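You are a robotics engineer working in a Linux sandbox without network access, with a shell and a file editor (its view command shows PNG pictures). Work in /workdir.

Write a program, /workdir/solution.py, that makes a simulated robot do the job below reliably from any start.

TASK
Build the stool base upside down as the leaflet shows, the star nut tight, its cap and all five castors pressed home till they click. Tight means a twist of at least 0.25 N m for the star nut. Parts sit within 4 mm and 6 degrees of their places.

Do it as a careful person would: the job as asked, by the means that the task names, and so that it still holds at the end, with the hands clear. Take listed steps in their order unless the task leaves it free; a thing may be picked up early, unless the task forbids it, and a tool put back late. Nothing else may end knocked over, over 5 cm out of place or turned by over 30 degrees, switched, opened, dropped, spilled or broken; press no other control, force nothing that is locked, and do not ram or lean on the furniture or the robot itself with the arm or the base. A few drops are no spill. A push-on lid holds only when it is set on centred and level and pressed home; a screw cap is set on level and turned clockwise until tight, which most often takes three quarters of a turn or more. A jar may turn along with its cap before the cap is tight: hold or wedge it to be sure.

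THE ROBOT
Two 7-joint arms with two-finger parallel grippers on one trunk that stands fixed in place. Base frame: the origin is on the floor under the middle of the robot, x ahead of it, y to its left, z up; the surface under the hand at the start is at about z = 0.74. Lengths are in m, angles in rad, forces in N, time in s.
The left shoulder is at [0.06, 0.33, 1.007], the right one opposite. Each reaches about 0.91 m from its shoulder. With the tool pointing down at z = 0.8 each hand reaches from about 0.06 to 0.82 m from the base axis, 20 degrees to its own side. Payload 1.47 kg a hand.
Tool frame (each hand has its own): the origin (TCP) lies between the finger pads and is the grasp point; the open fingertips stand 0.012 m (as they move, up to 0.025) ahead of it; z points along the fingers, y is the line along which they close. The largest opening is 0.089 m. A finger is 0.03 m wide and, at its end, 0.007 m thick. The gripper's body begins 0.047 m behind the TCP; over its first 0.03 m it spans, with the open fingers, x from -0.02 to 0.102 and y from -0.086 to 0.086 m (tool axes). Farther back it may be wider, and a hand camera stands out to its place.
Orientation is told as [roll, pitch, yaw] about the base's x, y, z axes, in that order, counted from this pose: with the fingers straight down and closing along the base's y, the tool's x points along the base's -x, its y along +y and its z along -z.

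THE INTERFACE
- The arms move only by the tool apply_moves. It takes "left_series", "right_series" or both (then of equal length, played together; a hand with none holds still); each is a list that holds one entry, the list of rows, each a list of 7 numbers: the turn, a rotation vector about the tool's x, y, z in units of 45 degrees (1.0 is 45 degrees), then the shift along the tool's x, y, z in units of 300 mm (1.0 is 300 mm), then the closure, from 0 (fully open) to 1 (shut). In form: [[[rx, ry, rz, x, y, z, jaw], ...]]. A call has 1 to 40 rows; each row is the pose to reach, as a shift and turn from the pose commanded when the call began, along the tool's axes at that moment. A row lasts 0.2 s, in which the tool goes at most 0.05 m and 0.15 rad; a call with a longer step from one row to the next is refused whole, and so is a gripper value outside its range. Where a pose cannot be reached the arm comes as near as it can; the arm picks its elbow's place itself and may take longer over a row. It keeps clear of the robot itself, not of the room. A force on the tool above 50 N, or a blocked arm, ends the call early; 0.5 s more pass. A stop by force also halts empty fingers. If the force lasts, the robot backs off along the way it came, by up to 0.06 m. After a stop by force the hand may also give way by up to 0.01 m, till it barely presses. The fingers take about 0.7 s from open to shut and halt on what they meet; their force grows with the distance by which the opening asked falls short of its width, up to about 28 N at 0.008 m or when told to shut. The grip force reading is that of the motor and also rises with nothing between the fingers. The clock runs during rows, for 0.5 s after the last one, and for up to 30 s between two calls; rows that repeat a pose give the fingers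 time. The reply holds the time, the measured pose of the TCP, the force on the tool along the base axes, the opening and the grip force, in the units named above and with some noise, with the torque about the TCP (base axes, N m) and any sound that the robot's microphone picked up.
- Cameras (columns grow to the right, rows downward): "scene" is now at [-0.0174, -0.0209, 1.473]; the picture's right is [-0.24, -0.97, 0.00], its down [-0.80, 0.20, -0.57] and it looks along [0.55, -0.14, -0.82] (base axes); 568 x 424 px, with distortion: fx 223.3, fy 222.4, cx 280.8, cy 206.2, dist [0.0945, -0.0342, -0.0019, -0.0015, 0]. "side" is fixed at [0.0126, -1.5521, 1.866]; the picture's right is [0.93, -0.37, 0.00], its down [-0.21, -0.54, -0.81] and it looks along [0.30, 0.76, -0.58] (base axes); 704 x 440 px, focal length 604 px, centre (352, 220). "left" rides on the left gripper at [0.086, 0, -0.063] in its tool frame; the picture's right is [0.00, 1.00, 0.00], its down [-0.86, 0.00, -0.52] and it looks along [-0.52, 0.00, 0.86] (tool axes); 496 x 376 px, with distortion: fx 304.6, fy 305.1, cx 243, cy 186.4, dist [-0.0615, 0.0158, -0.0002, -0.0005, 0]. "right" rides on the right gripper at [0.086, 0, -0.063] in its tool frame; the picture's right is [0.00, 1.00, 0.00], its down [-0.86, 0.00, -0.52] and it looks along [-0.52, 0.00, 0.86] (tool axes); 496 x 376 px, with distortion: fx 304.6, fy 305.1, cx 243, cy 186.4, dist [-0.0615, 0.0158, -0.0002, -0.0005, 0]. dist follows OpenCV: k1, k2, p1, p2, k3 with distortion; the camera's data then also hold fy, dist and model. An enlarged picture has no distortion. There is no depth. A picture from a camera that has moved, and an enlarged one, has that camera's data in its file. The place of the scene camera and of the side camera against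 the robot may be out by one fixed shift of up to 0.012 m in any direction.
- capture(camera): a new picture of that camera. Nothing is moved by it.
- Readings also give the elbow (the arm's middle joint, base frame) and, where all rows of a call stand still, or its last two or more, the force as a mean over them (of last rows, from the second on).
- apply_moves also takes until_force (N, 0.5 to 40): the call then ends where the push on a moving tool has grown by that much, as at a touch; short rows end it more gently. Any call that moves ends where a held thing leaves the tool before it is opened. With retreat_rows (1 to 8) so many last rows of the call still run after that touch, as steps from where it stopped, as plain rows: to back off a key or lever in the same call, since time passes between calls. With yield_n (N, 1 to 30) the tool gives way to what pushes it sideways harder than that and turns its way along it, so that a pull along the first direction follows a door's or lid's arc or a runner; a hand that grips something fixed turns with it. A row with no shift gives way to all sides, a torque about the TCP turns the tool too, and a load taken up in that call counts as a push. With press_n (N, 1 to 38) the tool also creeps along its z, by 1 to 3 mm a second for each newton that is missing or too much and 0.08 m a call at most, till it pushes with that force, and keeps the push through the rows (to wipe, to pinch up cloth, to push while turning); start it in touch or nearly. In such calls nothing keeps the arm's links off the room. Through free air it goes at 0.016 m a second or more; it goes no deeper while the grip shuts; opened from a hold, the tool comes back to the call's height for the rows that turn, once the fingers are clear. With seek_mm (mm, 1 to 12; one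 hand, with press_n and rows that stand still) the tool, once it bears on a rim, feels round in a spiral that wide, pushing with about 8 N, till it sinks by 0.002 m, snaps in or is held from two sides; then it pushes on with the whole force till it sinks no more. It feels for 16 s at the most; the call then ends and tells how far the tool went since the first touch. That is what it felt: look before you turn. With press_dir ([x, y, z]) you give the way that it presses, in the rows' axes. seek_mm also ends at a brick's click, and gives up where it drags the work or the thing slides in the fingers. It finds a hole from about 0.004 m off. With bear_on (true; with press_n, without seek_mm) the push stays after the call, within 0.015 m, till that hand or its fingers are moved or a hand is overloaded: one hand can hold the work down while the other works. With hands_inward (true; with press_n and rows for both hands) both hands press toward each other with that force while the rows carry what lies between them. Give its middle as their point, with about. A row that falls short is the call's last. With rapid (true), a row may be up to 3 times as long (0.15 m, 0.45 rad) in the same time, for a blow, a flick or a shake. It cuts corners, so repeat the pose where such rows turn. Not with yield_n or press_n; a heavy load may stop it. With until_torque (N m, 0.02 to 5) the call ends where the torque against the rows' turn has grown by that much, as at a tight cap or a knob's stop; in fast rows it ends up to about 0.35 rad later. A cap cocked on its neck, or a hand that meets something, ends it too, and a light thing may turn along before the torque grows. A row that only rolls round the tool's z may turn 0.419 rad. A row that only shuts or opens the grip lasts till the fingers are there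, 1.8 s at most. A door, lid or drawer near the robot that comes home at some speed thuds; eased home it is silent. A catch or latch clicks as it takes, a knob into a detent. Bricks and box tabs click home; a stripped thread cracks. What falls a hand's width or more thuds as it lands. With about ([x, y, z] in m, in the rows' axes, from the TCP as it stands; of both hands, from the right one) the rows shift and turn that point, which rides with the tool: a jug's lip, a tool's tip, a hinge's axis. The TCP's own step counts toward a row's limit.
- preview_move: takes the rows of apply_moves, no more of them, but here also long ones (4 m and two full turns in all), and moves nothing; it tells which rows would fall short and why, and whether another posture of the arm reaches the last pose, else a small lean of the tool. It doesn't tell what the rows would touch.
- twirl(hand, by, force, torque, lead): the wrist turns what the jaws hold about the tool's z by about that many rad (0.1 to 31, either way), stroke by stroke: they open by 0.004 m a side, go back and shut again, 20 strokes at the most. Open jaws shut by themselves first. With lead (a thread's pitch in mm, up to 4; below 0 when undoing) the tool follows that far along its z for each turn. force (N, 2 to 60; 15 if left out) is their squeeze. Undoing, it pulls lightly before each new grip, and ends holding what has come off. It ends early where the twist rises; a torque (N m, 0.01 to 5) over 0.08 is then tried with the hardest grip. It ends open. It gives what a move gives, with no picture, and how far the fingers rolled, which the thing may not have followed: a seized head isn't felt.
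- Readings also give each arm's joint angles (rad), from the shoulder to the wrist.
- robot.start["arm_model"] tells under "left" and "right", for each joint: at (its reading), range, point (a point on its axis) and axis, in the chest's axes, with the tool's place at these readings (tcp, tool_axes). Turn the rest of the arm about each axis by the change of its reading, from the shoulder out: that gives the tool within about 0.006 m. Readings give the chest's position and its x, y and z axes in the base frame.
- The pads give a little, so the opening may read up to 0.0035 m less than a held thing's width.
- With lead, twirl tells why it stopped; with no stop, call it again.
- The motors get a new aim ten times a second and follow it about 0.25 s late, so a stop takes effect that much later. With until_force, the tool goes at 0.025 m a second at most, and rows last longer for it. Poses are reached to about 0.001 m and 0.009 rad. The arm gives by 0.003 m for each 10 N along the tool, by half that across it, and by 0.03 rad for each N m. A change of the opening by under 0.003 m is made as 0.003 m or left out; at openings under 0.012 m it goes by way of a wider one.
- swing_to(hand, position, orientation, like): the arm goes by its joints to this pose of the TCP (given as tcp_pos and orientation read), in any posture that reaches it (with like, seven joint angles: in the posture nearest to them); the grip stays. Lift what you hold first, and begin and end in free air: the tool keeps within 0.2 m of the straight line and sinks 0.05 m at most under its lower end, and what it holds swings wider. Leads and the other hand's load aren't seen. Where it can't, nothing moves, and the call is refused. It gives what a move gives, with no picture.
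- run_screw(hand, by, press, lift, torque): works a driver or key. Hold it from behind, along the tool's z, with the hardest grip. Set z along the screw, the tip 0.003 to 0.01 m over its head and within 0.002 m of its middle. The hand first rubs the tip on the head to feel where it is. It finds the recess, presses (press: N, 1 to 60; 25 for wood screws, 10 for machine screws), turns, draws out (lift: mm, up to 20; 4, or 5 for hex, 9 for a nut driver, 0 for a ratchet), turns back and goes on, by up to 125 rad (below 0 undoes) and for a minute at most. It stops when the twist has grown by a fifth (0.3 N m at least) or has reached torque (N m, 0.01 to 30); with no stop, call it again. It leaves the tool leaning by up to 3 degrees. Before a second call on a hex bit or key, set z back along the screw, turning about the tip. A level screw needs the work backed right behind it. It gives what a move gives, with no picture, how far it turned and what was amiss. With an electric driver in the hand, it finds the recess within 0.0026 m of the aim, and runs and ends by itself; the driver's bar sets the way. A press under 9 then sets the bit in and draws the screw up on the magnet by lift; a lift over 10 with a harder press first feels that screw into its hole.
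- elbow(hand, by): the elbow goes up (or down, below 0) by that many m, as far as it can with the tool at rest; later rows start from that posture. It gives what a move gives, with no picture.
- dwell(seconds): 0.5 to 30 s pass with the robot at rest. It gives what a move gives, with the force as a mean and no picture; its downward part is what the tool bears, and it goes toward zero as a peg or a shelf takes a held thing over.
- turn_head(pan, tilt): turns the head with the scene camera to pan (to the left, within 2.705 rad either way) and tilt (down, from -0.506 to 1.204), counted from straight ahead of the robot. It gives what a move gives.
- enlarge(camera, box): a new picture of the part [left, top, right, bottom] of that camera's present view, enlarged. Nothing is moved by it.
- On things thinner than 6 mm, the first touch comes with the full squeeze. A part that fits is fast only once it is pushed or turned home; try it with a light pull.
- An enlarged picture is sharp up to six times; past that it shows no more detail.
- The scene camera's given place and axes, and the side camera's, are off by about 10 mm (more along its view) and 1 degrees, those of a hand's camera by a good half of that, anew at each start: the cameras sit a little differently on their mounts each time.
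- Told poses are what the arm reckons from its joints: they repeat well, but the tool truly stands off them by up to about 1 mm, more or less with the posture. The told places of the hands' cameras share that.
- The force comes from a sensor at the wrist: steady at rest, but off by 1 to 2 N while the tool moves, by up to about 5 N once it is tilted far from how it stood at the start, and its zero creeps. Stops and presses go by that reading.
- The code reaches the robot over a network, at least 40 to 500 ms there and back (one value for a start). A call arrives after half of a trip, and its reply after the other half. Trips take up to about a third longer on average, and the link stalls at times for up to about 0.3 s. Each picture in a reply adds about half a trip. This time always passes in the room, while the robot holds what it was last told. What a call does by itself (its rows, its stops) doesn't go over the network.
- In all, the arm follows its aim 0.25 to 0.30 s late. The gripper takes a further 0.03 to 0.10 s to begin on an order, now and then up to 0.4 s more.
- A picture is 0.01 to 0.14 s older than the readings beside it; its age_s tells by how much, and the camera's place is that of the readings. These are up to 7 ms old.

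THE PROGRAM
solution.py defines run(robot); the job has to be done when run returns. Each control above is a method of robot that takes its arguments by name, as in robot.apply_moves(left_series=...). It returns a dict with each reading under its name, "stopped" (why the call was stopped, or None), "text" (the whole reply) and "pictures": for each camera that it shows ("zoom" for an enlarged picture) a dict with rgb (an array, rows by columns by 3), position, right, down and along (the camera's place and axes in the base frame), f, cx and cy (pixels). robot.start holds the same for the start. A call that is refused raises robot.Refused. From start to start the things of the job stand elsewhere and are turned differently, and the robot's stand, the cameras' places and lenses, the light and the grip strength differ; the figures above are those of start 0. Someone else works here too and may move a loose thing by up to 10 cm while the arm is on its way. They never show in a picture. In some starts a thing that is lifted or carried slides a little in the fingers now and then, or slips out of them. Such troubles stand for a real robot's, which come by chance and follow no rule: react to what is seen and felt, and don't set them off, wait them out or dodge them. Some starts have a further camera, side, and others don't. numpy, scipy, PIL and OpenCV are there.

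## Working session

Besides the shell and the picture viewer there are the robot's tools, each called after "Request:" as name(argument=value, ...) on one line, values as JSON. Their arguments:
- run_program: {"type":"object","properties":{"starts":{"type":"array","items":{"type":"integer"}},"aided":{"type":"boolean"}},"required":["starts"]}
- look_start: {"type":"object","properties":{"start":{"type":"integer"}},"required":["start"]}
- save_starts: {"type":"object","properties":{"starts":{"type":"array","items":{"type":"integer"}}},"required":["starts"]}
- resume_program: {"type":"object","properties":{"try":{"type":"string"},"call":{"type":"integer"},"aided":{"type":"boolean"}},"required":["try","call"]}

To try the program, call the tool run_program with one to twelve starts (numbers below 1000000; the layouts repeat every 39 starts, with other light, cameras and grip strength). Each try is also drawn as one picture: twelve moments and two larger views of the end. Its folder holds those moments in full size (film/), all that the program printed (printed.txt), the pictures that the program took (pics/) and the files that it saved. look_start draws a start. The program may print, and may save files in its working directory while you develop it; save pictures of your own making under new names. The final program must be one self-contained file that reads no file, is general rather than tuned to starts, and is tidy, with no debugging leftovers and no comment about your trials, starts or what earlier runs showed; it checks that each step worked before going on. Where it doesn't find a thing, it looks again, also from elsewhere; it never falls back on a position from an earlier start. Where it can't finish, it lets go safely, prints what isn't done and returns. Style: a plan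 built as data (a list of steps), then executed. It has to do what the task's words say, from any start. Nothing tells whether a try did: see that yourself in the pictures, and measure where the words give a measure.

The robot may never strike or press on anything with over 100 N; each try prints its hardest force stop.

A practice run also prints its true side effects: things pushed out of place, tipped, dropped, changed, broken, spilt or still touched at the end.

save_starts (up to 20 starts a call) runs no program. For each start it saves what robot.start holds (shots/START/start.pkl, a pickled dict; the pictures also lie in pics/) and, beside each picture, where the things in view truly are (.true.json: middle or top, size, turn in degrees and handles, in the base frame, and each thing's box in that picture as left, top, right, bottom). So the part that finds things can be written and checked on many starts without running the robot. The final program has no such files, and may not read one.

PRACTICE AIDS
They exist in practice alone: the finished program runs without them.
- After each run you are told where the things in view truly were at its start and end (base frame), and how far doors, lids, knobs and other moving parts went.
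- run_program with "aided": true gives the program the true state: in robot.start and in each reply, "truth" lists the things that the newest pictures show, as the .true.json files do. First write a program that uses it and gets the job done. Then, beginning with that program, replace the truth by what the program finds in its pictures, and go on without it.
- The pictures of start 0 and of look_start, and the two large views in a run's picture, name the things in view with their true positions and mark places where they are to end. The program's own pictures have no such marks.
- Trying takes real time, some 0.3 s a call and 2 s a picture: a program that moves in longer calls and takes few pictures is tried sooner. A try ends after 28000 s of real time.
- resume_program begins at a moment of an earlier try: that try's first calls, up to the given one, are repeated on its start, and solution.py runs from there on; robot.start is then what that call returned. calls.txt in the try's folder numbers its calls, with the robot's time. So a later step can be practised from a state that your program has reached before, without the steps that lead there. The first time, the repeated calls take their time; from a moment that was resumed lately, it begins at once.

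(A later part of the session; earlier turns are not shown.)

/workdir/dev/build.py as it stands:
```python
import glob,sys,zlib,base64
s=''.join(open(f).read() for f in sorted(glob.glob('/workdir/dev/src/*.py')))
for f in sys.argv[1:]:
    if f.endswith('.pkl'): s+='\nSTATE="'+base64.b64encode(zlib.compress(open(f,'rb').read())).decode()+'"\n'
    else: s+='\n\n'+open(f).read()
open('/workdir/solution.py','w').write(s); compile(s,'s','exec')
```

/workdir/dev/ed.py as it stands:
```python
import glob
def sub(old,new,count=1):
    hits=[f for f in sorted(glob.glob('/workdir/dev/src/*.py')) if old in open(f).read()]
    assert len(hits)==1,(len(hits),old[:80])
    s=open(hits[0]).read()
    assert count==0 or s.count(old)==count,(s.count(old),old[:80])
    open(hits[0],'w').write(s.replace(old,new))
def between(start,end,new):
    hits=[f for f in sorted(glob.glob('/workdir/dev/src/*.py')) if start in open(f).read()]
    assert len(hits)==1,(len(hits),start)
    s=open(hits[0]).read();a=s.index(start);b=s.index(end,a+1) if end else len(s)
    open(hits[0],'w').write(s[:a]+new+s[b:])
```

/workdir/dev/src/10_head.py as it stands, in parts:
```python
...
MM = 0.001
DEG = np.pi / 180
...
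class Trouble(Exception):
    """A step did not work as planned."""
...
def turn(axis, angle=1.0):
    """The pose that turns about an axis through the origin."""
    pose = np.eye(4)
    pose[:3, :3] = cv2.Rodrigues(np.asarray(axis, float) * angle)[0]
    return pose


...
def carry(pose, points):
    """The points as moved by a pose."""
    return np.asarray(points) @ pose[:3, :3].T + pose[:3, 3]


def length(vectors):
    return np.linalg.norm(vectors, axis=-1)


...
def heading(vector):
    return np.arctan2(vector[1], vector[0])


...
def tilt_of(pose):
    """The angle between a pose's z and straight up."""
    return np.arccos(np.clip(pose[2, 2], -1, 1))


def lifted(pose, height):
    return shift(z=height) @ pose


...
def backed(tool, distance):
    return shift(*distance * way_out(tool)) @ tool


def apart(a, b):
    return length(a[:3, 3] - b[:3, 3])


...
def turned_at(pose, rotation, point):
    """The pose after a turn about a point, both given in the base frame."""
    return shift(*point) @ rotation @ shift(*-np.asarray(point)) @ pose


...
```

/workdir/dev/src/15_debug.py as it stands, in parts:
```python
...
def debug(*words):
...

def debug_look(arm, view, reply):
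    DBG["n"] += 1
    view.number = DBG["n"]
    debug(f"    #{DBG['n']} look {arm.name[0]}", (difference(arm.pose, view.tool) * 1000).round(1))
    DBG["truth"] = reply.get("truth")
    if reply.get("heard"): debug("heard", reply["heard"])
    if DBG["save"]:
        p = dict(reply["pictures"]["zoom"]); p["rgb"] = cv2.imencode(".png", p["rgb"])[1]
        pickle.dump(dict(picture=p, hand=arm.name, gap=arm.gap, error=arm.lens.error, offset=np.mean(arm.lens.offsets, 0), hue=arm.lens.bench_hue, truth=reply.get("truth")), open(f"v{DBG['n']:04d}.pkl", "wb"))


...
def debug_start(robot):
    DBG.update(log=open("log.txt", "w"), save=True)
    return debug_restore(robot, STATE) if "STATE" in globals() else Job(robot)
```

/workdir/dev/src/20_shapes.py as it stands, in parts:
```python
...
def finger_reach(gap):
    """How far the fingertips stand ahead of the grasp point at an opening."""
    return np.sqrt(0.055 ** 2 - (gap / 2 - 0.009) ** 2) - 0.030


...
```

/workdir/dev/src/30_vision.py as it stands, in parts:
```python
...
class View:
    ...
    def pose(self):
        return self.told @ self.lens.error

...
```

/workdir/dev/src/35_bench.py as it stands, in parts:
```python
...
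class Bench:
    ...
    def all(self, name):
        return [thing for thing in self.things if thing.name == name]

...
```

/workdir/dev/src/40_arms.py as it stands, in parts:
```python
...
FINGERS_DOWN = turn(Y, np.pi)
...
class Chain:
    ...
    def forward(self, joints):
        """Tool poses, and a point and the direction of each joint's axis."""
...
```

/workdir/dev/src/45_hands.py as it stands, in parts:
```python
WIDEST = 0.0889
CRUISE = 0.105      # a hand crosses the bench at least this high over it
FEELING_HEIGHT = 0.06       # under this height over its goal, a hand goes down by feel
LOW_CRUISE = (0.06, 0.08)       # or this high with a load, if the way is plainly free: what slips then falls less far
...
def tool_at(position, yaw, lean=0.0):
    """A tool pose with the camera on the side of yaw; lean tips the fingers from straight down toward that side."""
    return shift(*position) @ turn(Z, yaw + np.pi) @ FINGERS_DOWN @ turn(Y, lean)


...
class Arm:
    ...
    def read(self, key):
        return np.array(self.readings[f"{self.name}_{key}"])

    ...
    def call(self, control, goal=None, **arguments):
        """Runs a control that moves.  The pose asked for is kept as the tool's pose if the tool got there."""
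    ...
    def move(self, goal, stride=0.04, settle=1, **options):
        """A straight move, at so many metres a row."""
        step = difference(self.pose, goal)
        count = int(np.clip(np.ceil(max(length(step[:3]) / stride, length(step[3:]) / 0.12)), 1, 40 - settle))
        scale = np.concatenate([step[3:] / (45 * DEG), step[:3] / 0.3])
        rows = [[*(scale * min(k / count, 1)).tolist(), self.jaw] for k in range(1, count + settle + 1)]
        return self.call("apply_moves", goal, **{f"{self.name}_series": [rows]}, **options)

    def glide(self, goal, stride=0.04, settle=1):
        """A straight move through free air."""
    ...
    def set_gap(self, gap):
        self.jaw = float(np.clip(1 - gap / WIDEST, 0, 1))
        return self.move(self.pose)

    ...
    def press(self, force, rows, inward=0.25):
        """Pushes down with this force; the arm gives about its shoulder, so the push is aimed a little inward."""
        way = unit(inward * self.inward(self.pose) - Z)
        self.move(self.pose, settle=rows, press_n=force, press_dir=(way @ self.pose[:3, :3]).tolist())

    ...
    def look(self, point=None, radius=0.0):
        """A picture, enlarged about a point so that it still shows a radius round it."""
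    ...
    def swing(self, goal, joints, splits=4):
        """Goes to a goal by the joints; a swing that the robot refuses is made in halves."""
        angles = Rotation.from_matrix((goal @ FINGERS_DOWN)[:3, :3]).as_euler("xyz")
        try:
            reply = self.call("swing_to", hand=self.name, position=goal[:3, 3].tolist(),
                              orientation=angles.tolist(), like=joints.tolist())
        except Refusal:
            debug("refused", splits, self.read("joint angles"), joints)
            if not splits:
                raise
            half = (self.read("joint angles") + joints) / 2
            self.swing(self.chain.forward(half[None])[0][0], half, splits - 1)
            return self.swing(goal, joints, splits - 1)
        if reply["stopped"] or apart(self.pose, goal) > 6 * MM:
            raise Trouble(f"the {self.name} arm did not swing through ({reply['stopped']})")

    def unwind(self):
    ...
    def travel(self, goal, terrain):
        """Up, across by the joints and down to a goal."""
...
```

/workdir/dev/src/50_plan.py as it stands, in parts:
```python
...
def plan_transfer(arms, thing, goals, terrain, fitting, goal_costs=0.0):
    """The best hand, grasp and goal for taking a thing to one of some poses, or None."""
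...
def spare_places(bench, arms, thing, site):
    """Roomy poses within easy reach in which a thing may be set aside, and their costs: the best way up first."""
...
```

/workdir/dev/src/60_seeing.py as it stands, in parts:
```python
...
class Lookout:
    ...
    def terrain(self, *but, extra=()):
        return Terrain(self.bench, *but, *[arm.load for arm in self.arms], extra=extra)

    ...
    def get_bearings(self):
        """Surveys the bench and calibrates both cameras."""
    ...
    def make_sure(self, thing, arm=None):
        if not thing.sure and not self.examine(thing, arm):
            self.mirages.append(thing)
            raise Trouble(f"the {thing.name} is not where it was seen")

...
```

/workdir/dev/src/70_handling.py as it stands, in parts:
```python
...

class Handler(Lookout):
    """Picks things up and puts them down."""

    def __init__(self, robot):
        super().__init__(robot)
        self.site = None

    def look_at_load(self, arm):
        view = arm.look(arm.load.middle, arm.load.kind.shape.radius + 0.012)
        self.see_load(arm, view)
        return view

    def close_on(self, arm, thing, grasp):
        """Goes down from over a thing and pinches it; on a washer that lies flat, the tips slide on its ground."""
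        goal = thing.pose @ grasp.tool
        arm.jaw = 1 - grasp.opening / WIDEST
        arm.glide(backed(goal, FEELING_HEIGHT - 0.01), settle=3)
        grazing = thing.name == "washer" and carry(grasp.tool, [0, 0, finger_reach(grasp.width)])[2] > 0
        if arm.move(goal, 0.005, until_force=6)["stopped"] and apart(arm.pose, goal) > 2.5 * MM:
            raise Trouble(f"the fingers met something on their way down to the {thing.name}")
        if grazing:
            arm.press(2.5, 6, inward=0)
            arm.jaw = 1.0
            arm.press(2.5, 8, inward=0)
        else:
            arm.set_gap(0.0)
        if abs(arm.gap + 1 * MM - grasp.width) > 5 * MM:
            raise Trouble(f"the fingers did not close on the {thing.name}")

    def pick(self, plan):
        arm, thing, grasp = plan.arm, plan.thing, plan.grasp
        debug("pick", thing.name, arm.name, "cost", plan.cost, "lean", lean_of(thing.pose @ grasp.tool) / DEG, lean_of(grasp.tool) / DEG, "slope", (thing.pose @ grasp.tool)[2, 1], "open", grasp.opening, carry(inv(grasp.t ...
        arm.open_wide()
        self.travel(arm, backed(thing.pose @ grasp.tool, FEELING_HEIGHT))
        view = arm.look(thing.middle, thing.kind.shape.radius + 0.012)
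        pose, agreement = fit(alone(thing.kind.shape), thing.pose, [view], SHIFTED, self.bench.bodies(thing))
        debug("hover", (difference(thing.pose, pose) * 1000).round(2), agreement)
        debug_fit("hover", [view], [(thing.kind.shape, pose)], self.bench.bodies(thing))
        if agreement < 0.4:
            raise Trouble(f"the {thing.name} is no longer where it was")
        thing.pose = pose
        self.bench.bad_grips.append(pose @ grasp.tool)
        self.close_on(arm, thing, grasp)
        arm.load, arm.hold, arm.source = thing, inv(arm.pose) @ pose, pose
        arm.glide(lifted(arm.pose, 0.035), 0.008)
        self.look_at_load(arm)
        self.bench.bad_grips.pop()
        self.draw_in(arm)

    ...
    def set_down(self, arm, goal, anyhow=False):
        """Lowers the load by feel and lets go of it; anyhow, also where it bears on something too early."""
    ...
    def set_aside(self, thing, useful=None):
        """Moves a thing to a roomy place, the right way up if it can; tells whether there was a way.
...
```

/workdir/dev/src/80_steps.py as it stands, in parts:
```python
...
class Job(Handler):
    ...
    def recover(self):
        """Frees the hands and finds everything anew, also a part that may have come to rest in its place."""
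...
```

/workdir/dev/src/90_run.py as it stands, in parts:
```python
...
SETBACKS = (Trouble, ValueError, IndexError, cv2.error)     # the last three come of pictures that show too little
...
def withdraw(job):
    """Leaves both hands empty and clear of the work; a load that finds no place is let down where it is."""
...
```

```bash
cd /workdir/dev; python3 - <<'EOF'
from ed import *
sub('''        """Goes to a goal by the joints; a swing that the robot refuses is made in halves."""
        angles = Rotation.from_matrix((goal @ FINGERS_DOWN)[:3, :3]).as_euler("xyz")
        try:
            reply = self.call("swing_to", hand=self.name, position=goal[:3, 3].tolist(),
                              orientation=angles.tolist(), like=joints.tolist())
        except Refusal:
            debug("refused", splits, self.read("joint angles"), joints)
            if not splits:
                raise
            half = (self.read("joint angles") + joints) / 2
            self.swing(self.chain.forward(half[None])[0][0], half, splits - 1)
            return self.swing(goal, joints, splits - 1)
        if reply["stopped"] or apart(self.pose, goal) > 6 * MM:
            raise Trouble(f"the {self.name} arm did not swing through ({reply['stopped']})")
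''','''        """Goes to a goal by the joints; in halves where the robot refuses, or might cut across a wide bow."""
        postures = np.linspace(self.read("joint angles"), joints, 9)
        poses = self.chain.forward(postures)[0]
        bow = length(poses[:, :3, 3] - np.linspace(*poses[[0, -1], :3, 3], 9)).max()
        if bow < WIDEST_BOW or not splits:
            angles = Rotation.from_matrix((goal @ FINGERS_DOWN)[:3, :3]).as_euler("xyz")
            try:
                debug_swing(self, postures, poses, bow, None)
                reply = self.call("swing_to", hand=self.name, position=goal[:3, 3].tolist(),
                                  orientation=angles.tolist(), like=joints.tolist())
                debug_swing(self, postures, poses, bow, reply)
            except Refusal:
                debug("refused", splits, bow, postures[0], joints)
                if not splits:
                    raise
            else:
                if reply["stopped"] or apart(self.pose, goal) > 6 * MM:
                    raise Trouble(f"the {self.name} arm did not swing through ({reply['stopped']})")
                return
        self.swing(poses[4], postures[4], splits - 1)
        self.swing(goal, joints, splits - 1)
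''')
sub('''FEELING_HEIGHT = 0.06 ''','''WIDEST_BOW = 0.09   # a swing that bows out further from the straight line is made in parts
FEELING_HEIGHT = 0.06 ''')
sub('''def debug_look(''','''def debug_swing(arm, postures, poses, bow, reply):
    if reply is None:
        DBG["swing_t"] = arm.readings["t"]
        return
    p = poses[:, :3, 3]
    debug("SWING", int(bool(arm.load)), reply["t"] - DBG["swing_t"], bow, min(p[0, 2], p[-1, 2]) - p[:, 2].min(), length(np.diff(p, axis=0)).sum(), *np.abs(postures[-1] - postures[0]), np.abs(arm.read("joint angles") - postures[-1]).max())


def debug_look(''')
EOF
cat > x_wash.py <<'EOF'
VAR = {}
def _close_on(self, arm, thing, grasp):
    goal = thing.pose @ grasp.tool
    grazing = thing.name == "washer" and carry(grasp.tool, [0, 0, finger_reach(grasp.width)])[2] > 0
    if not grazing or not VAR:
        return _old_close(self, arm, thing, grasp)
    arm.jaw = 1 - VAR["gap"] / WIDEST
    arm.glide(backed(goal, FEELING_HEIGHT - 0.01), settle=3)
    arm.move(goal, 0.005, until_force=6)
    arm.press(VAR["force"], 6, inward=0)
    z0 = arm.look(thing.middle, 0.03).tool[2, 3]
    if VAR["rise"]:
        arm.move(lifted(arm.pose, VAR["rise"] * MM), settle=2)
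    z1 = arm.look(thing.middle, 0.03).tool[2, 3]
    f1 = arm.read("wrist_force")[2]
    r = arm.set_gap(0.0)
    z2 = arm.look(thing.middle, 0.03).tool[2, 3]
    print("  z", round((z1 - z0) * 1000, 2), round((z2 - z0) * 1000, 2), "F", f1, arm.read("wrist_force")[2], "gap", arm.gap, r["stopped"])
    if abs(arm.gap + 1 * MM - grasp.width) > 5 * MM:
        raise Trouble(f"the fingers did not close on the {thing.name}")
_old_close = Handler.close_on
Handler.close_on = _close_on

def run(robot):
    job = debug_start(robot)
    job.get_bearings()
    b = job.bench
    w = b.all("washer")[0]
    job.set_aside(w)
    variants = [dict(gap=0.037, force=2.5, rise=r) for r in (0, 0.7, 1.4, 2.0)]
    for k in range(16):
        VAR.update(variants[k % 4])
        print(VAR)
        try:
            b.bad_grips.clear()
            w = b.all("washer")[0]
            job.make_sure(w)
            goals, costs = next(spare_places(b, job.arms, w, None))
            costs = costs + 20 * (length(goals[:, :2, 3] - w.pose[:2, 3]) < 0.1)
            plan = plan_transfer(job.arms, w, goals, job.terrain(w), False, costs)
            job.pick(plan)
            arm = plan.arm
            home = arm.pose
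            job.travel(arm, tool_at([0.5, 0.1 * arm.side, 0.87], heading(arm.pose[:3, 0]) + 1.0))
            job.look_at_load(arm)
            print("  hold", (arm.hold[:3, 3] * 1000).round(1), round(tilt_of(w.pose) / DEG, 1))
            job.set_down(arm, goals[plan.goal])
        except SETBACKS as trouble:
            print("  TROUBLE", trouble)
            try:
                job.recover()
            except SETBACKS as trouble:
                print("  TROUBLE2", trouble)
            if not b.all("washer"):
                break
    withdraw(job)
EOF
python3 build.py x_wash.py
```

```text
(no output)
```

Request:
run_program(starts=[292,282])

```text
start 292: the program ran to its end; ended at 671 s after 322 calls; force stops 0; side effects: none; picture: runs/027_start292/film.png
truly, at the start (base frame, m): base hub middle [0.625, 0.022, 0.778], turned 138.0 degrees; base leg middle [0.458, 0.075, 0.759], turned 78.0 degrees; base leg middle [0.507, 0.305, 0.759], turned 167.0 degrees; base leg middle [0.511, 0.436, 0.759], turned 158.0 degrees; base leg middle [0.642, 0.279, 0.759], turned -85.0 degrees; base leg middle [0.709, 0.334, 0.759], turned 90.0 degrees; clamp plate middle [0.745, -0.158, 0.747], turned 88.0 degrees; hub washer middle [0.816, 0.313, 0.759], turned -87.0 degrees; star nut middle [0.762, -0.008, 0.747], turned 61.0 degrees; thread cap middle [0.825, 0.136, 0.746], turned -88.0 degrees; grey castor middle [0.511, -0.199, 0.764], turned -98.0 degrees; grey castor middle [0.585, -0.122, 0.764], turned 107.0 degrees; grey castor middle [0.654, -0.305, 0.779], turned -152.0 degrees; grey castor middle [0.467, -0.099, 0.764], turned 73.0 degrees; grey castor middle [0.689, -0.501, 0.764], turned -175.0 degrees; castor block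 middle [0.546, -0.325, 0.754], turned -90.0 degrees
truly, at the end (base frame, m): base hub middle [0.625, 0.022, 0.778], turned 138.0 degrees; base leg middle [0.458, 0.075, 0.759], turned 78.0 degrees; base leg middle [0.507, 0.305, 0.759], turned 167.0 degrees; base leg middle [0.581, 0.447, 0.759], turned 162.0 degrees; base leg middle [0.642, 0.279, 0.759], turned -85.0 degrees; base leg middle [0.709, 0.334, 0.759], turned 90.0 degrees; clamp plate middle [0.745, -0.158, 0.747], turned 88.0 degrees; hub washer middle [0.575, -0.231, 0.754], turned 133.0 degrees; star nut middle [0.762, -0.008, 0.747], turned 61.0 degrees; thread cap middle [0.825, 0.136, 0.746], turned -88.0 degrees; grey castor middle [0.511, -0.199, 0.764], turned -98.0 degrees; grey castor middle [0.585, -0.122, 0.764], turned 107.0 degrees; grey castor middle [0.654, -0.305, 0.779], turned -152.0 degrees; grey castor middle [0.467, -0.099, 0.764], turned 73.0 degrees; grey castor middle [0.689, -0.501, 0.764], turned -175.0 degrees
{'gap': 0.037, 'force': 2.5, 'rise': 0}
  z -0.01 0.41 F 2.4 4.1 gap 0.0289 None
  hold [ 1.5 -0.4 24.7] 0.2
{'gap': 0.037, 'force': 2.5, 'rise': 0.7}
  z -0.09 0.46 F 2.3 4.1 gap 0.0289 None
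  hold [-0.  -0.2 24.7] 0.2
{'gap': 0.037, 'force': 2.5, 'rise': 1.4}
  z -0.0 0.88 F 0.1 2.4 gap 0.03 None
  hold [ 0.4 -0.1 25. ] 0.2
  TROUBLE the washer slipped out of the fingers
{'gap': 0.037, 'force': 2.5, 'rise': 2.0}
  z 1.09 2.56 F -0.4 3.8 gap 0.0 None
  TROUBLE the fingers did not close on the washer
{'gap': 0.037, 'force': 2.5, 'rise': 0}
  z 0.0 0.54 F 2.3 3.3 gap 0.03 None
  TROUBLE the washer slipped out of the fingers

start 282: the program ran to its end; ended at 1541 s after 719 calls; force stops 0; side effects: none; picture: runs/027_start282/film.png
truly, at the start (base frame, m): base hub middle [0.406, -0.061, 0.778], turned -179.0 degrees; base leg middle [0.342, 0.336, 0.759], turned 86.0 degrees; base leg middle [0.474, 0.451, 0.759], turned -128.0 degrees; base leg middle [0.609, 0.412, 0.759], turned 87.0 degrees; base leg middle [0.795, 0.294, 0.759], turned 95.0 degrees; base leg middle [0.573, 0.09, 0.759], turned -179.0 degrees; clamp plate middle [0.6, -0.051, 0.747], turned 61.0 degrees; hub washer middle [0.677, 0.3, 0.759], turned -96.0 degrees; star nut middle [0.626, 0.194, 0.747], turned -164.0 degrees; thread cap middle [0.486, 0.187, 0.746], turned -110.0 degrees; grey castor middle [0.377, -0.477, 0.764], turned -18.0 degrees; grey castor middle [0.698, -0.349, 0.764], turned 20.0 degrees; grey castor middle [0.447, -0.18, 0.764], turned 68.0 degrees; grey castor middle [0.506, -0.493, 0.764], turned -20.0 degrees; grey castor middle [0.596, -0.28, 0.764], turned -39.0 degrees; peg board middle [0.684, 0.365, 0.752], turned -96.0 degrees
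truly, at the end (base frame, m): base hub middle [0.406, -0.061, 0.778], turned -179.0 degrees; base leg middle [0.342, 0.336, 0.759], turned 86.0 degrees; base leg middle [0.474, 0.451, 0.759], turned -128.0 degrees; base leg middle [0.609, 0.412, 0.759], turned 87.0 degrees; base leg middle [0.795, 0.294, 0.759], turned 95.0 degrees; base leg middle [0.573, 0.09, 0.759], turned -179.0 degrees; clamp plate middle [0.6, -0.051, 0.747], turned 61.0 degrees; hub washer middle [0.441, 0.207, 0.741], turned -93.0 degrees; star nut middle [0.626, 0.194, 0.747], turned -164.0 degrees; thread cap middle [0.5, 0.215, 0.746], turned -113.0 degrees; grey castor middle [0.377, -0.477, 0.764], turned -18.0 degrees; grey castor middle [0.698, -0.349, 0.764], turned 20.0 degrees; grey castor middle [0.447, -0.18, 0.764], turned 68.0 degrees; grey castor middle [0.506, -0.493, 0.764], turned -20.0 degrees; grey castor middle [0.596, -0.28, 0.764], turned -39.0 degrees; castor block middle [0.446, -0.325, 0.754], turned -90.0 degrees
{'gap': 0.037, 'force': 2.5, 'rise': 0}
  z 0.0 0.57 F 2.7 5.6 gap 0.0296 None
  TROUBLE the washer slipped out of the fingers
{'gap': 0.037, 'force': 2.5, 'rise': 0.7}
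  z -0.0 0.74 F 2.6 3.3 gap 0.0299 None
  TROUBLE the washer slipped out of the fingers
{'gap': 0.037, 'force': 2.5, 'rise': 1.4}
  z 0.09 0.8 F 0.5 1.6 gap 0.0291 None
  hold [ 0.7  0.4 25.2] 0.4
{'gap': 0.037, 'force': 2.5, 'rise': 2.0}
  z 1.05 1.24 F -0.1 0.4 gap 0.0291 None
  hold [-0.2  0.4 25.3] 0.0
{'gap': 0.037, 'force': 2.5, 'rise': 0}
  z 0.0 0.67 F 3.0 5.3 gap 0.0299 None
  TROUBLE the washer slipped out of the fingers
{'gap': 0.037, 'force': 2.5, 'rise': 0.7}
  z 0.0 0.59 F 2.5 1.9 gap 0.0296 None
  hold [-0.1  0.5 24.8] 0.4
  TROUBLE the washer slipped out of the fingers
{'gap': 0.037, 'force': 2.5, 'rise': 1.4}
  z 0.0 0.96 F 0.5 2.1 gap 0.0291 None
  TROUBLE the washer slipped out of the fingers
{'gap': 0.037, 'force': 2.5, 'rise': 2.0}
  z 1.14 1.25 F -0.1 0.5 gap 0.0291 None
  hold [-0.5  0.5 25.3] 0.5
{'gap': 0.037, 'force': 2.5, 'rise': 0}
  z 0.0 0.48 F 0.4 2.7 gap 0.0296 None
  TROUBLE the washer slipped out of the fingers
{'gap': 0.037, 'force': 2.5, 'rise': 0.7}
  z 0.11 0.57 F 0.1 2.3 gap 0.0289 None
  hold [-0.1  0.4 24.6] 0.1
{'gap': 0.037, 'force': 2.5, 'rise': 1.4}
  z 0.01 0.46 F 0.6 1.3 gap 0.0289 None
  hold [-0.4  0.6 24.9] 0.5
{'gap': 0.037, 'force': 2.5, 'rise': 2.0}
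  z 1.31 1.31 F -0.2 -0.1 gap 0.0289 None
  hold [ 0.4  0.4 25.3] 0.5
{'gap': 0.037, 'force': 2.5, 'rise': 0}
  z -0.0 0.66 F 2.4 5.9 gap 0.0296 None
  hold [ 0.2  0.5 25. ] 0.1
  TROUBLE the washer slipped out of the fingers
{'gap': 0.037, 'force': 2.5, 'rise': 0.7}
  z 0.07 2.14 F 0.3 4.6 gap 0.0 None
  TROUBLE the fingers did not close on the washer
{'gap': 0.037, 'force': 2.5, 'rise': 1.4}
  z -0.03 0.8 F 0.0 1.9 gap 0.0296 None
  hold [ 0.1  0.5 25.1] 0.1
  TROUBLE the washer slipped out of the fingers
{'gap': 0.037, 'force': 2.5, 'rise': 2.0}
  z 0.93 2.18 F -0.1 4.3 gap 0.0 None
  TROUBLE the fingers did not close on the washer
```

```bash
cd /workdir/dev; for s in 282 292; do grep -B3 "left the tool" ../runs/027_start$s/log.txt | grep -E "#|--" | sed 's/, / /g; s/  */ /g' | cut -c1-150; done; cat > t_swing.py <<'EOF'
import sys,glob,numpy as np
np.set_printoptions(precision=2,suppress=True,linewidth=200)
R=np.array([[float(x) for x in l.split()[1:]] for f in glob.glob(f'/workdir/runs/{sys.argv[1]}*/log.txt') for l in open(f) if l.startswith('SWING')])
load,t,bow,sink,path=R[:,:5].T;dq=R[:,5:12]
from scipy.optimize import least_squares
for L in (0,1):
    m=load==L
    f=lambda p:p[0]+np.max(np.column_stack([dq[m]*np.abs(p[1:8]),path[m]*p[8]]),1)
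    r=least_squares(lambda p:f(p)-t[m],[1]+[1]*7+[3],loss='soft_l1',f_scale=.2)
    e=t[m]-f(r.x);print(L,m.sum(),r.x,np.percentile(e,[1,10,50,90,99,100]))
    for k in np.argsort(-e)[:6]: print('  ',e[k].round(2),R[m][k])
print('posture miss',np.percentile(R[:,12],[50,90,99,100]))
EOF
python3 t_swing.py 027
```

```text
 #88 look l [-0.1 -0.6 0.4 -0.6 0.8 -0.3]
 #89 t=208.6 l apply [0.5704 0.2602 0.8043] F [-0.4 -0.1 -0.4] M [0.01 -0.06 0.0] gap 0 22.7 stopped in row 1 (left hand): the held thing left the too
--
 #135 t=310.9 l apply [0.5872 0.2586 0.8246] F [-0.1 0.1 -0.1] M [-0.01 -0.02 0.0] gap 0.0299 28.2 
 #136 t=312.3 l swing [0.5865 0.2562 0.8249] F [-0.1 -1.0 0.1] M [0.09 -0.04 0.0] gap 0 23 stopped (left hand): the held thing left the tool; the comm
--
 #240 look l [ 0. 0. -0. -0. -0. -0.]
 #241 t=518.7 l apply [0.534 0.2432 0.7652] F [-1.7 0.5 5.3] M [-0.01 -0.04 0.0] gap 0.0299 26.2 
 #242 look l [-0.3 0.1 -0.7 -1.3 1.5 -0.3]
 #243 t=521.8 l apply [0.5337 0.2433 0.7987] F [-0.3 0.0 0.4] M [0.01 -0.06 -0.01] gap 0 11.2 stopped in row 6 (left hand): the held thing left the to
--
 #290 look l [-0.4 0.5 0.5 1. 1.3 2. ]
 #291 t=627.7 l swing [0.5179 0.1563 0.8579] F [0.1 1.7 -0.1] M [-0.16 -0.02 0.0] gap 0 22.7 stopped (left hand): the held thing left the tool; the co
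--
 #336 look l [1.1 0.5 0.4 0.1 0.7 0. ]
 #337 t=731.3 l apply [0.527 0.1912 0.8071] F [-0.4 -0.3 0.3] M [0.04 -0.04 -0.02] gap 0 20.6 stopped in row 1 (left hand): the held thing left the to
--
 #414 look l [-0.4 -1.1 0.9 0. -0.6 0.1]
 #415 t=889.6 l apply [0.4789 0.2622 0.8049] F [-0.4 -0.2 -0.1] M [0.04 -0.08 0.0] gap 0 20.6 stopped in row 1 (left hand): the held thing left the to
--
 #560 look l [-0.2 0.5 -0.3 0.5 0.2 1.3]
 #561 t=1175.2 l swing [0.5001 0.0996 0.8698] F [-0.2 -0.2 -0.1] M [0.04 -0.03 0.01] gap 0 23 stopped (left hand): the held thing left the tool; the c
--
 #652 look l [-0.9 0.4 0.4 2. 0.5 1.6]
 #653 t=1380.5 l swing [0.4876 0.1237 0.8612] F [0.3 2.0 -1.7] M [-0.14 0.01 0.01] gap 0 21 stopped (left hand): the held thing left the tool; the com
 #174 look l [-0.5 -0. 0.2 0.6 -1.1 0.7]
 #175 t=323.7 l swing [0.5596 0.5045 0.8245] F [-0.1 -0.2 -0.2] M [-0.01 0.01 0.01] gap 0 20.2 stopped (left hand): the held thing left the tool; the 
--
 #284 t=569.6 l apply [0.5618 0.5091 0.8245] F [-0.3 -0.1 -0.4] M [0.0 -0.02 0.01] gap 0.03 27.9 
 #285 t=572.0 l swing [0.5479 0.1913 0.86] F [-1.8 -3.5 0.3] M [0.29 -0.2 -0.01] gap 0 22 stopped (left hand): the held thing left the tool; the comma
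0 296 [ 1.18  0.25  1.85 -0.1   2.32  0.91  1.3   1.15  4.64] [-1.14 -0.75 -0.    0.93 19.6  29.07]
   29.07 [ 0.   31.8   0.03  0.    0.34  0.49  0.7   0.02  0.47  0.09  0.04  0.39  0.08]
   19.91 [ 0.   22.8   0.05  0.    0.37  1.19  0.22  0.19  0.28  0.49  0.29  1.26  0.01]
   19.78 [ 0.   22.9   0.06  0.    0.42  1.31  0.02  0.15  0.07  0.44  0.19  1.31  0.01]
   19.59 [ 0.   22.7   0.06  0.    0.42  1.3   0.03  0.16  0.07  0.44  0.18  1.31  0.01]
   19.57 [ 0.   22.9   0.08  0.    0.46  1.39  0.19  0.16  0.09  0.34  0.07  1.33  0.01]
   19.41 [ 0.   22.3   0.05  0.    0.37  1.19  0.22  0.19  0.28  0.49  0.29  1.27  0.01]
1 22 [ 1.23 -1.13  1.81  1.    1.    1.    1.    1.15  0.64] [-0.56 -0.43 -0.05  0.74  0.78  0.79]
   0.79 [1.   3.5  0.01 0.   0.16 0.21 0.04 0.09 0.1  0.04 0.13 1.29 0.01]
   0.76 [1.   2.9  0.01 0.   0.17 0.29 0.12 0.02 0.32 0.   0.19 0.8  0.05]
   0.75 [1.   4.1  0.01 0.   0.17 0.33 0.12 0.02 0.31 0.03 0.19 1.85 0.04]
   0.7 [1.   4.3  0.   0.   0.11 0.05 0.21 0.08 0.42 0.01 0.21 2.06 0.12]
   0.68 [1.   3.4  0.01 0.   0.17 0.37 0.13 0.06 0.32 0.03 0.19 1.3  0.02]
   0.62 [1.   6.   0.   0.   0.11 0.01 0.19 0.02 0.4  0.03 0.21 3.61 0.15]
posture miss [0.02 0.08 0.23 0.26]
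```

```bash
cd /workdir/dev; cat > t_wgap.py <<'EOF'
import glob,re
for f in sorted(glob.glob('/workdir/runs/02[0-6]*/log.txt')):
    L=open(f).read().split('\n')
    for i,l in enumerate(L):
        if l.startswith('pick washer'):
            gaps=[];res='?'
            for m in L[i+1:i+90]:
                g=re.search(r'gap ([\d.]+) ([\d.]+)',m)
                if g and float(g.group(2))>15 and float(g.group(1))>0.02: gaps.append(float(g.group(1)))
                if 'TROUBLE' in m: res=m[-45:];break
                if 'washer_done' in m: res='ok';break
                if m.startswith('pick'): res='aside';break
            w=l.split()
            print(f[14:27].split('/')[0],'lean',w[6][:4],'z',l.split()[-1][:-1],[round(g*1000,1) for g in gaps[:1]+gaps[-1:]],res)
EOF
python3 t_wgap.py | awk '{print}' | grep -v " ok$"; python3 t_wgap.py | grep " ok$" | awk '{print $3,$5,$6,$7}' | sort | uniq -c | sort -k4
```

```text
020_start136 lean 15 z 0.0206 [29.7, 29.7] aside
020_start136 lean 0.00 z 0.0257 [29.7, 29.7]  plate the washer slipped out of the fingers 
020_start136 lean 0.00 z 0.0257 [29.9, 29.9]  plate the washer slipped out of the fingers 
020_start136 lean 0.01 z 0.0257 [28.8, 28.8]  plate the washer slipped out of the fingers 
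020_start136 lean 0.00 z 0.0257 [29.9, 29.9]  the plate the base is not where it was seen 
022_start225 lean 15 z 0.0206 [30.1, 30.1]  plate the washer slipped out of the fingers 
022_start225 lean 0.00 z 0.0257 [] late the fingers did not close on the washer 
025_start297 lean 15 z 0.0206 [28.8, 28.8] washer on the plate the washer did not go in 
025_start297 lean 0.00 z 0.0257 [30.1, 30.1]  plate the washer slipped out of the fingers 
025_start297 lean 0.00 z 0.0257 [] late the fingers did not close on the washer 
026_start276 lean 0.00 z 0.0207 [29.5, 29.5] sher on the plate test: let go of the washer 
026_start276 lean 0.00 z 0.0257 [29.5, 29.5]  plate the washer slipped out of the fingers 
026_start276 lean 0.00 z 0.0257 [29.5, 29.5]  plate the washer slipped out of the fingers 
026_start277 lean 0.00 z 0.0207 [29.7, 29.7] sher on the plate test: let go of the washer 
026_start277 lean 0.00 z 0.0257 [28.7, 28.7] sher on the plate test: let go of the washer 
026_start277 lean 0.00 z 0.0257 [29.7, 29.7]  plate the washer slipped out of the fingers 
026_start280 lean 0.00 z 0.0207 [29.2, 29.2] sher on the plate test: let go of the washer 
026_start281 lean 0.00 z 0.0207 [29.6, 29.6] sher on the plate test: let go of the washer 
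026_start281 lean 0.00 z 0.0257 [29.2, 29.2] sher on the plate test: let go of the washer 
026_start282 lean 0.00 z 0.0257 [] et something on their way down to the washer 
026_start282 lean 0.00 z 0.0257 [29.1, 29.1] sher on the plate test: let go of the washer 
026_start282 lean 0.00 z 0.0257 [29.6, 29.6] sher on the plate test: let go of the washer 
026_start282 lean 0.87 z 0.0188 [29.6, 29.6] aside
026_start282 lean 0.00 z 0.0257 [] late the fingers did not close on the washer 
026_start282 lean 0.00 z 0.0257 [29.6, 29.6]  plate the washer slipped out of the fingers 
026_start288 lean 0.00 z 0.0207 [30.0, 30.0] sher on the plate test: let go of the washer 
026_start288 lean 0.00 z 0.0257 [30.0, 30.0]  plate the washer slipped out of the fingers 
026_start290 lean 0.00 z 0.0207 [29.6, 29.6] sher on the plate test: let go of the washer 
026_start290 lean 0.00 z 0.0257 [] late the fingers did not close on the washer 
026_start290 lean 0.00 z 0.0257 [30.0, 30.0]  plate the washer slipped out of the fingers 
026_start290 lean 0.00 z 0.0257 [30.0, 30.0]  plate the washer slipped out of the fingers 
026_start290 lean 0.00 z 0.0257 [29.6, 29.6]  plate the washer slipped out of the fingers 
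026_start290 lean 0.00 z 0.0257 [30.0, 30.0]  plate the washer slipped out of the fingers 
026_start290 lean 8.10 z 0.0192 [28.9, 28.9] aside
026_start290 lean 0.00 z 0.0257 [29.3, 29.3]  plate the washer slipped out of the fingers 
026_start290 lean 2.93 z 0.0217 [29.6, 29.6]  plate the washer slipped out of the fingers 
026_start290 lean 0.00 z 0.0257 [30.0, 30.0]  plate the washer slipped out of the fingers 
026_start290 lean 0.00 z 0.0257 [] late the fingers did not close on the washer 
026_start290 lean 0.00 z 0.0257 [30.0, 30.0]  plate the washer slipped out of the fingers 
026_start290 lean 0.00 z 0.0257 [30.0, 30.0]  plate the washer slipped out of the fingers 
026_start292 lean 15 z 0.0206 [29.6, 29.6] sher on the plate test: let go of the washer 
026_start292 lean 0.00 z 0.0257 [30.0, 30.0]  plate the washer slipped out of the fingers 
026_start292 lean 0.00 z 0.0257 [] late the fingers did not close on the washer 
026_start292 lean 0.00 z 0.0257 [] late the fingers did not close on the washer 
026_start292 lean 0.00 z 0.0257 [] late the fingers did not close on the washer 
      1 0.00 0.0207 [28.7, 28.7]
      2 15 0.0206 [28.8, 28.8]
      3 0.00 0.0207 [28.8, 28.8]
      1 0.00 0.0207 [28.9, 28.9]
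      1 0.00 0.0257 [28.9, 28.9]
      2 15 0.0206 [28.9, 28.9]
      1 0.00 0.0207 [29.0, 29.0]
      1 0.00 0.0207 [29.1, 28.8]
      2 0.00 0.0257 [29.1, 29.1]
      6 0.00 0.0207 [29.1, 29.1]
      1 0.00 0.0257 [29.2, 29.2]
      1 0.01 0.0207 [29.2, 29.2]
      1 30 0.0235 [29.2, 29.2]
      4 0.00 0.0207 [29.2, 29.2]
      1 15 0.0206 [29.3, 29.3]
      3 0.00 0.0207 [29.3, 29.3]
      1 0.00 0.0207 [29.5, 29.2]
      1 0.00 0.0207 [29.6, 28.8]
      1 0.00 0.0207 [29.6, 29.2]
      1 0.00 0.0207 [29.6, 29.3]
      1 15 0.0206 [29.6, 29.6]
     12 0.00 0.0207 [29.6, 29.6]
      1 15.0 0.0206 [29.7, 28.7]
      2 15 0.0206 [29.7, 29.7]
      2 0.00 0.0207 [29.9, 29.9]
      6 0.00 0.0207 [30.0, 30.0]
      2 0.00 0.0207 [30.1, 30.1]
```

```bash
cd /workdir/dev; python3 - <<'EOF'
from ed import *
between('    def close_on(self, arm, thing, grasp):','    def pick(self, plan):','''    def close_on(self, arm, thing, grasp):
        """Goes down from over a thing and pinches it."""
        goal = thing.pose @ grasp.tool
        grazing = thing.name == "washer" and carry(grasp.tool, [0, 0, finger_reach(grasp.width)])[2] > 0
        arm.jaw = 1 - (grasp.width + 7 * MM if grazing else grasp.opening) / WIDEST
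        arm.glide(backed(goal, FEELING_HEIGHT - 0.01), settle=3)
        if arm.move(goal, 0.005, until_force=6)["stopped"] and apart(arm.pose, goal) > 2.5 * MM:
            raise Trouble(f"the fingers met something on their way down to the {thing.name}")
        if grazing:
            self.graze(arm, thing, goal)
        else:
            arm.set_gap(0.0)
        if abs(arm.gap + 1 * MM - grasp.width) > 5 * MM:
            raise Trouble(f"the fingers did not close on the {thing.name}")

    def graze(self, arm, washer, goal):
        """Pinches a washer with the tips sliding on its ground; again, a little turned, till it sits tight."""
        jaw = arm.jaw
        for roll in GRAZING_ROLLS:
            if roll:
                arm.set_gap(arm.gap + 7 * MM)
                arm.jaw = jaw
                arm.move(turned_at(lifted(goal, 1 * MM), turn(washer.pose[:3, 2], roll * DEG), washer.middle), settle=2)
            arm.press(2.5, 6, inward=0)
            arm.set_gap(0.0)
            if arm.gap < FIRM_TIP_PINCH:
                return

''')
sub('''class Handler(Lookout):''','''GRAZING_ROLLS = (0, 10, 5, 15, -5, -10, -15, -7, 3, 8, 13)      # degrees
FIRM_TIP_PINCH = 29.25 * MM     # the washer creeps out of fingertips that stay further apart


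class Handler(Lookout):''')
EOF
cat > x_wash.py <<'EOF'
def run(robot):
    job = debug_start(robot)
    job.get_bearings()
    b = job.bench
    w = b.all("washer")[0]
    job.set_aside(w)
    for k in range(10):
        try:
            b.bad_grips.clear()
            w = b.all("washer")[0]
            job.make_sure(w)
            goals, costs = next(spare_places(b, job.arms, w, None))
            costs = costs + 20 * (length(goals[:, :2, 3] - w.pose[:2, 3]) < 0.1)
            plan = plan_transfer(job.arms, w, goals, job.terrain(w), False, costs)
            n = DBG["n"]
            job.pick(plan)
            arm = plan.arm
            print("calls", DBG["n"] - n, "gap", arm.gap, end=" ")
            job.travel(arm, tool_at([0.5, 0.1 * arm.side, 0.87], heading(arm.pose[:3, 0]) + 1.0))
            robot.dwell(seconds=15)
            job.look_at_load(arm)
            print("  hold", (arm.hold[:3, 3] * 1000).round(1), round(tilt_of(w.pose) / DEG, 1))
            job.set_down(arm, goals[plan.goal])
        except SETBACKS as trouble:
            print("  TROUBLE", trouble)
            try:
                job.recover()
            except SETBACKS as trouble:
                print("  TROUBLE2", trouble)
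            if not b.all("washer"):
                break
    withdraw(job)
EOF
python3 build.py x_wash.py; for s in 274 286 277 288 276 289; do echo == $s; grep -E "TROUBLE|TEST DROP|STATE.*end" ../runs/026_start$s/log.txt | cut -c1-120 | uniq -c | tail -12; done
```

```text
== 274
      1 TEST DROP leg [0.5322 0.0243 0.9173]
      1 TROUBLE drop the five legs into the hub test: let go of the leg 
      1 TEST DROP plate [ 0.5044 -0.12    0.843 ]
      1 TROUBLE lay the clamp plate over the stud test: let go of the plate 
      5 TROUBLE lay the clamp plate over the stud no plate was found 
      1 TROUBLE lay the clamp plate over the stud the plate is no longer where it was 
      1 TROUBLE lay the clamp plate over the stud no plate was found 
      1 STATE 442 end real 2425
== 286
      1 TEST DROP leg [0.5716 0.0866 0.8672]
      1 TROUBLE drop the five legs into the hub test: let go of the leg 
      1 TEST DROP leg [0.4514 0.1567 0.8677]
      1 TROUBLE drop the five legs into the hub test: let go of the leg 
      1 TEST DROP plate [ 0.5848 -0.0677  0.872 ]
      1 TROUBLE lay the clamp plate over the stud test: let go of the plate 
      1 TEST DROP plate [0.5148 0.0094 0.8769]
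      1 TROUBLE lay the clamp plate over the stud test: let go of the plate 
      6 TROUBLE lay the clamp plate over the stud no plate was found 
      1 STATE 507 end real 2285
== 277
      1 TEST DROP leg [0.5886 0.198  0.8632]
      1 TROUBLE drop the five legs into the hub test: let go of the leg 
      1 TEST DROP leg [0.5929 0.233  0.8821]
      1 TROUBLE drop the five legs into the hub test: let go of the leg 
      1 TROUBLE drop the five legs into the hub the leg slipped out of the fingers 
      1 TEST DROP washer [0.5874 0.0786 0.8517]
      1 TROUBLE lay the washer on the plate test: let go of the washer 
      1 TEST DROP washer [0.5695 0.0292 0.8464]
      1 TROUBLE lay the washer on the plate test: let go of the washer 
      1 TROUBLE lay the washer on the plate the washer slipped out of the fingers 
      5 TROUBLE lay the washer on the plate no washer was found 
      1 STATE 657 end real 2592
== 288
      1 TROUBLE drop the five legs into the hub the leg is no longer where it was 
      1 TEST DROP leg [0.5437 0.2946 0.8701]
      1 TROUBLE drop the five legs into the hub test: let go of the leg 
      1 TEST DROP washer [0.5677 0.0626 0.8522]
      1 TROUBLE lay the washer on the plate test: let go of the washer 
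      1 TROUBLE lay the washer on the plate no washer was found 
      1 TROUBLE lay the washer on the plate the cap is no longer where it was 
      2 TROUBLE lay the washer on the plate no washer was found 
      1 TROUBLE lay the washer on the plate the cap is no longer where it was 
      1 TROUBLE lay the washer on the plate no washer was found 
      1 TROUBLE lay the washer on the plate the washer slipped out of the fingers 
      1 STATE 587 end real 2826
== 276
      1 TEST DROP plate [ 0.7138 -0.2428  0.8724]
      1 TROUBLE lay the clamp plate over the stud test: let go of the plate 
      1 TEST DROP washer [0.6664 0.1792 0.8735]
      1 TROUBLE lay the washer on the plate test: let go of the washer 
      1 TROUBLE lay the washer on the plate the washer slipped out of the fingers 
      1 TEST DROP nut [0.5963 0.2142 0.8081]
      1 TROUBLE lay the washer on the plate test: let go of the nut 
      1 TROUBLE lay the washer on the plate the washer slipped out of the fingers 
      1 TEST DROP nut [0.646  0.2305 0.8055]
      1 TROUBLE lay the washer on the plate test: let go of the nut 
      6 TROUBLE lay the washer on the plate there is no way to take hold of the washer 
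      1 STATE 839 end real 3117
== 289
      1 TROUBLE set the hub where the base has room the leg slipped out of the fingers 
      1 TROUBLE lay the clamp plate over the stud the plate slipped out of the fingers 
      1 TEST DROP plate [0.5918 0.049  0.8706]
      1 TROUBLE lay the clamp plate over the stud test: let go of the plate 
      1 TROUBLE lay the clamp plate over the stud there is no way to take hold of the plate 
      1 TEST DROP nut [ 0.5811 -0.0948  0.8073]
      1 TROUBLE set the star nut on the stud test: let go of the nut 
      9 TROUBLE set the star nut on the stud the nut slipped out of the fingers 
      1 STATE 2074 end real 5235
```

Request:
run_program(starts=[292,282])

```text
start 292: the program ran to its end; ended at 900 s after 439 calls; force stops 0; side effects: none; picture: runs/028_start292/film.png
truly, at the start (base frame, m): base hub middle [0.625, 0.022, 0.778], turned 138.0 degrees; base leg middle [0.458, 0.075, 0.759], turned 78.0 degrees; base leg middle [0.507, 0.305, 0.759], turned 167.0 degrees; base leg middle [0.511, 0.436, 0.759], turned 158.0 degrees; base leg middle [0.642, 0.279, 0.759], turned -85.0 degrees; base leg middle [0.709, 0.334, 0.759], turned 90.0 degrees; clamp plate middle [0.745, -0.158, 0.747], turned 88.0 degrees; hub washer middle [0.816, 0.313, 0.759], turned -87.0 degrees; star nut middle [0.762, -0.008, 0.747], turned 61.0 degrees; thread cap middle [0.825, 0.136, 0.746], turned -88.0 degrees; grey castor middle [0.511, -0.199, 0.764], turned -98.0 degrees; grey castor middle [0.585, -0.122, 0.764], turned 107.0 degrees; grey castor middle [0.654, -0.305, 0.779], turned -152.0 degrees; grey castor middle [0.467, -0.099, 0.764], turned 73.0 degrees; grey castor middle [0.689, -0.501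, 0.764], turned -175.0 degrees; castor block middle [0.546, -0.325, 0.754], turned -90.0 degrees
truly, at the end (base frame, m): base hub middle [0.625, 0.022, 0.778], turned 138.0 degrees; base leg middle [0.458, 0.075, 0.759], turned 78.0 degrees; base leg middle [0.507, 0.305, 0.759], turned 167.0 degrees; base leg middle [0.511, 0.436, 0.759], turned 158.0 degrees; base leg middle [0.642, 0.279, 0.759], turned -85.0 degrees; base leg middle [0.709, 0.334, 0.759], turned 90.0 degrees; clamp plate middle [0.745, -0.158, 0.747], turned 88.0 degrees; hub washer middle [0.436, 0.571, 0.741], turned -115.0 degrees; star nut middle [0.762, -0.008, 0.747], turned 61.0 degrees; thread cap middle [0.825, 0.136, 0.746], turned -88.0 degrees; grey castor middle [0.511, -0.199, 0.764], turned -98.0 degrees; grey castor middle [0.585, -0.122, 0.764], turned 107.0 degrees; grey castor middle [0.654, -0.305, 0.779], turned -152.0 degrees; grey castor middle [0.467, -0.099, 0.764], turned 73.0 degrees; grey castor middle [0.689, -0.501, 0.764], turned -175.0 degrees
calls 10 gap 0.0289   hold [ 1.1  0.  24.2] 0.3
calls 10 gap 0.0289   hold [ 0.3  0.4 24.5] 0.4
calls 31 gap 0.0289   hold [ 1.3  0.1 24.5] 0.3
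calls 14 gap 0.0289   hold [-0.1  0.2 24.7] 0.3
calls 11 gap 0.0289   hold [-0.8  0.2 24.9] 0.7
calls 10 gap 0.0289   hold [ 1.   0.3 24.5] 0.4
calls 15 gap 0.0289   hold [ 0.   0.1 24.4] 0.4
calls 10 gap 0.0289   hold [ 1.6  0.2 24.3] 0.3
calls 31 gap 0.0289   hold [ 0.4  0.1 24.6] 0.3
calls 14 gap 0.0289   hold [ 0.3  0.2 24.3] 0.4

start 282: the program ran to its end; ended at 1038 s after 434 calls; force stops 1, the hardest at 50 N; side effects: none; picture: runs/028_start282/film.png
truly, at the start (base frame, m): base hub middle [0.406, -0.061, 0.778], turned -179.0 degrees; base leg middle [0.342, 0.336, 0.759], turned 86.0 degrees; base leg middle [0.474, 0.451, 0.759], turned -128.0 degrees; base leg middle [0.609, 0.412, 0.759], turned 87.0 degrees; base leg middle [0.795, 0.294, 0.759], turned 95.0 degrees; base leg middle [0.573, 0.09, 0.759], turned -179.0 degrees; clamp plate middle [0.6, -0.051, 0.747], turned 61.0 degrees; hub washer middle [0.677, 0.3, 0.759], turned -96.0 degrees; star nut middle [0.626, 0.194, 0.747], turned -164.0 degrees; thread cap middle [0.486, 0.187, 0.746], turned -110.0 degrees; grey castor middle [0.377, -0.477, 0.764], turned -18.0 degrees; grey castor middle [0.698, -0.349, 0.764], turned 20.0 degrees; grey castor middle [0.447, -0.18, 0.764], turned 68.0 degrees; grey castor middle [0.506, -0.493, 0.764], turned -20.0 degrees; grey castor middle [0.596, -0.28, 0.764], turned -39.0 degrees; peg board middle [0.684, 0.365, 0.752], turned -96.0 degrees
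truly, at the end (base frame, m): base hub middle [0.406, -0.061, 0.778], turned -179.0 degrees; base leg middle [0.342, 0.336, 0.759], turned 86.0 degrees; base leg middle [0.474, 0.451, 0.759], turned -128.0 degrees; base leg middle [0.609, 0.412, 0.759], turned 87.0 degrees; base leg middle [0.795, 0.294, 0.759], turned 95.0 degrees; base leg middle [0.573, 0.09, 0.759], turned -179.0 degrees; clamp plate middle [0.6, -0.051, 0.747], turned 61.0 degrees; hub washer middle [0.523, 0.355, 0.741], turned -99.0 degrees; star nut middle [0.626, 0.194, 0.747], turned -164.0 degrees; thread cap middle [0.486, 0.187, 0.746], turned -110.0 degrees; grey castor middle [0.377, -0.477, 0.764], turned -18.0 degrees; grey castor middle [0.698, -0.349, 0.764], turned 20.0 degrees; grey castor middle [0.447, -0.18, 0.764], turned 68.0 degrees; grey castor middle [0.506, -0.493, 0.764], turned -20.0 degrees; grey castor middle [0.596, -0.28, 0.764], turned -39.0 degrees; castor block middle [0.446, -0.325, 0.754], turned -90.0 degrees
calls 14 gap 0.0289   hold [ 0.1  0.1 25.2] 0.4
  TROUBLE the fingers did not close on the washer
calls 10 gap 0.0291   hold [ 0.3  0.2 24.3] 0.3
calls 10 gap 0.0291   hold [ 0.5  0.2 24.4] 0.5
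  TROUBLE the fingers did not close on the washer
calls 10 gap 0.0291   hold [-0.6  0.2 24.3] 0.3
calls 10 gap 0.0291   hold [ 0.4  0.3 24.4] 0.3
  TROUBLE the fingers did not close on the washer
  TROUBLE the fingers did not close on the washer
calls 22 gap 0.0289   hold [ 0.6  0.5 24.7] 0.5
```

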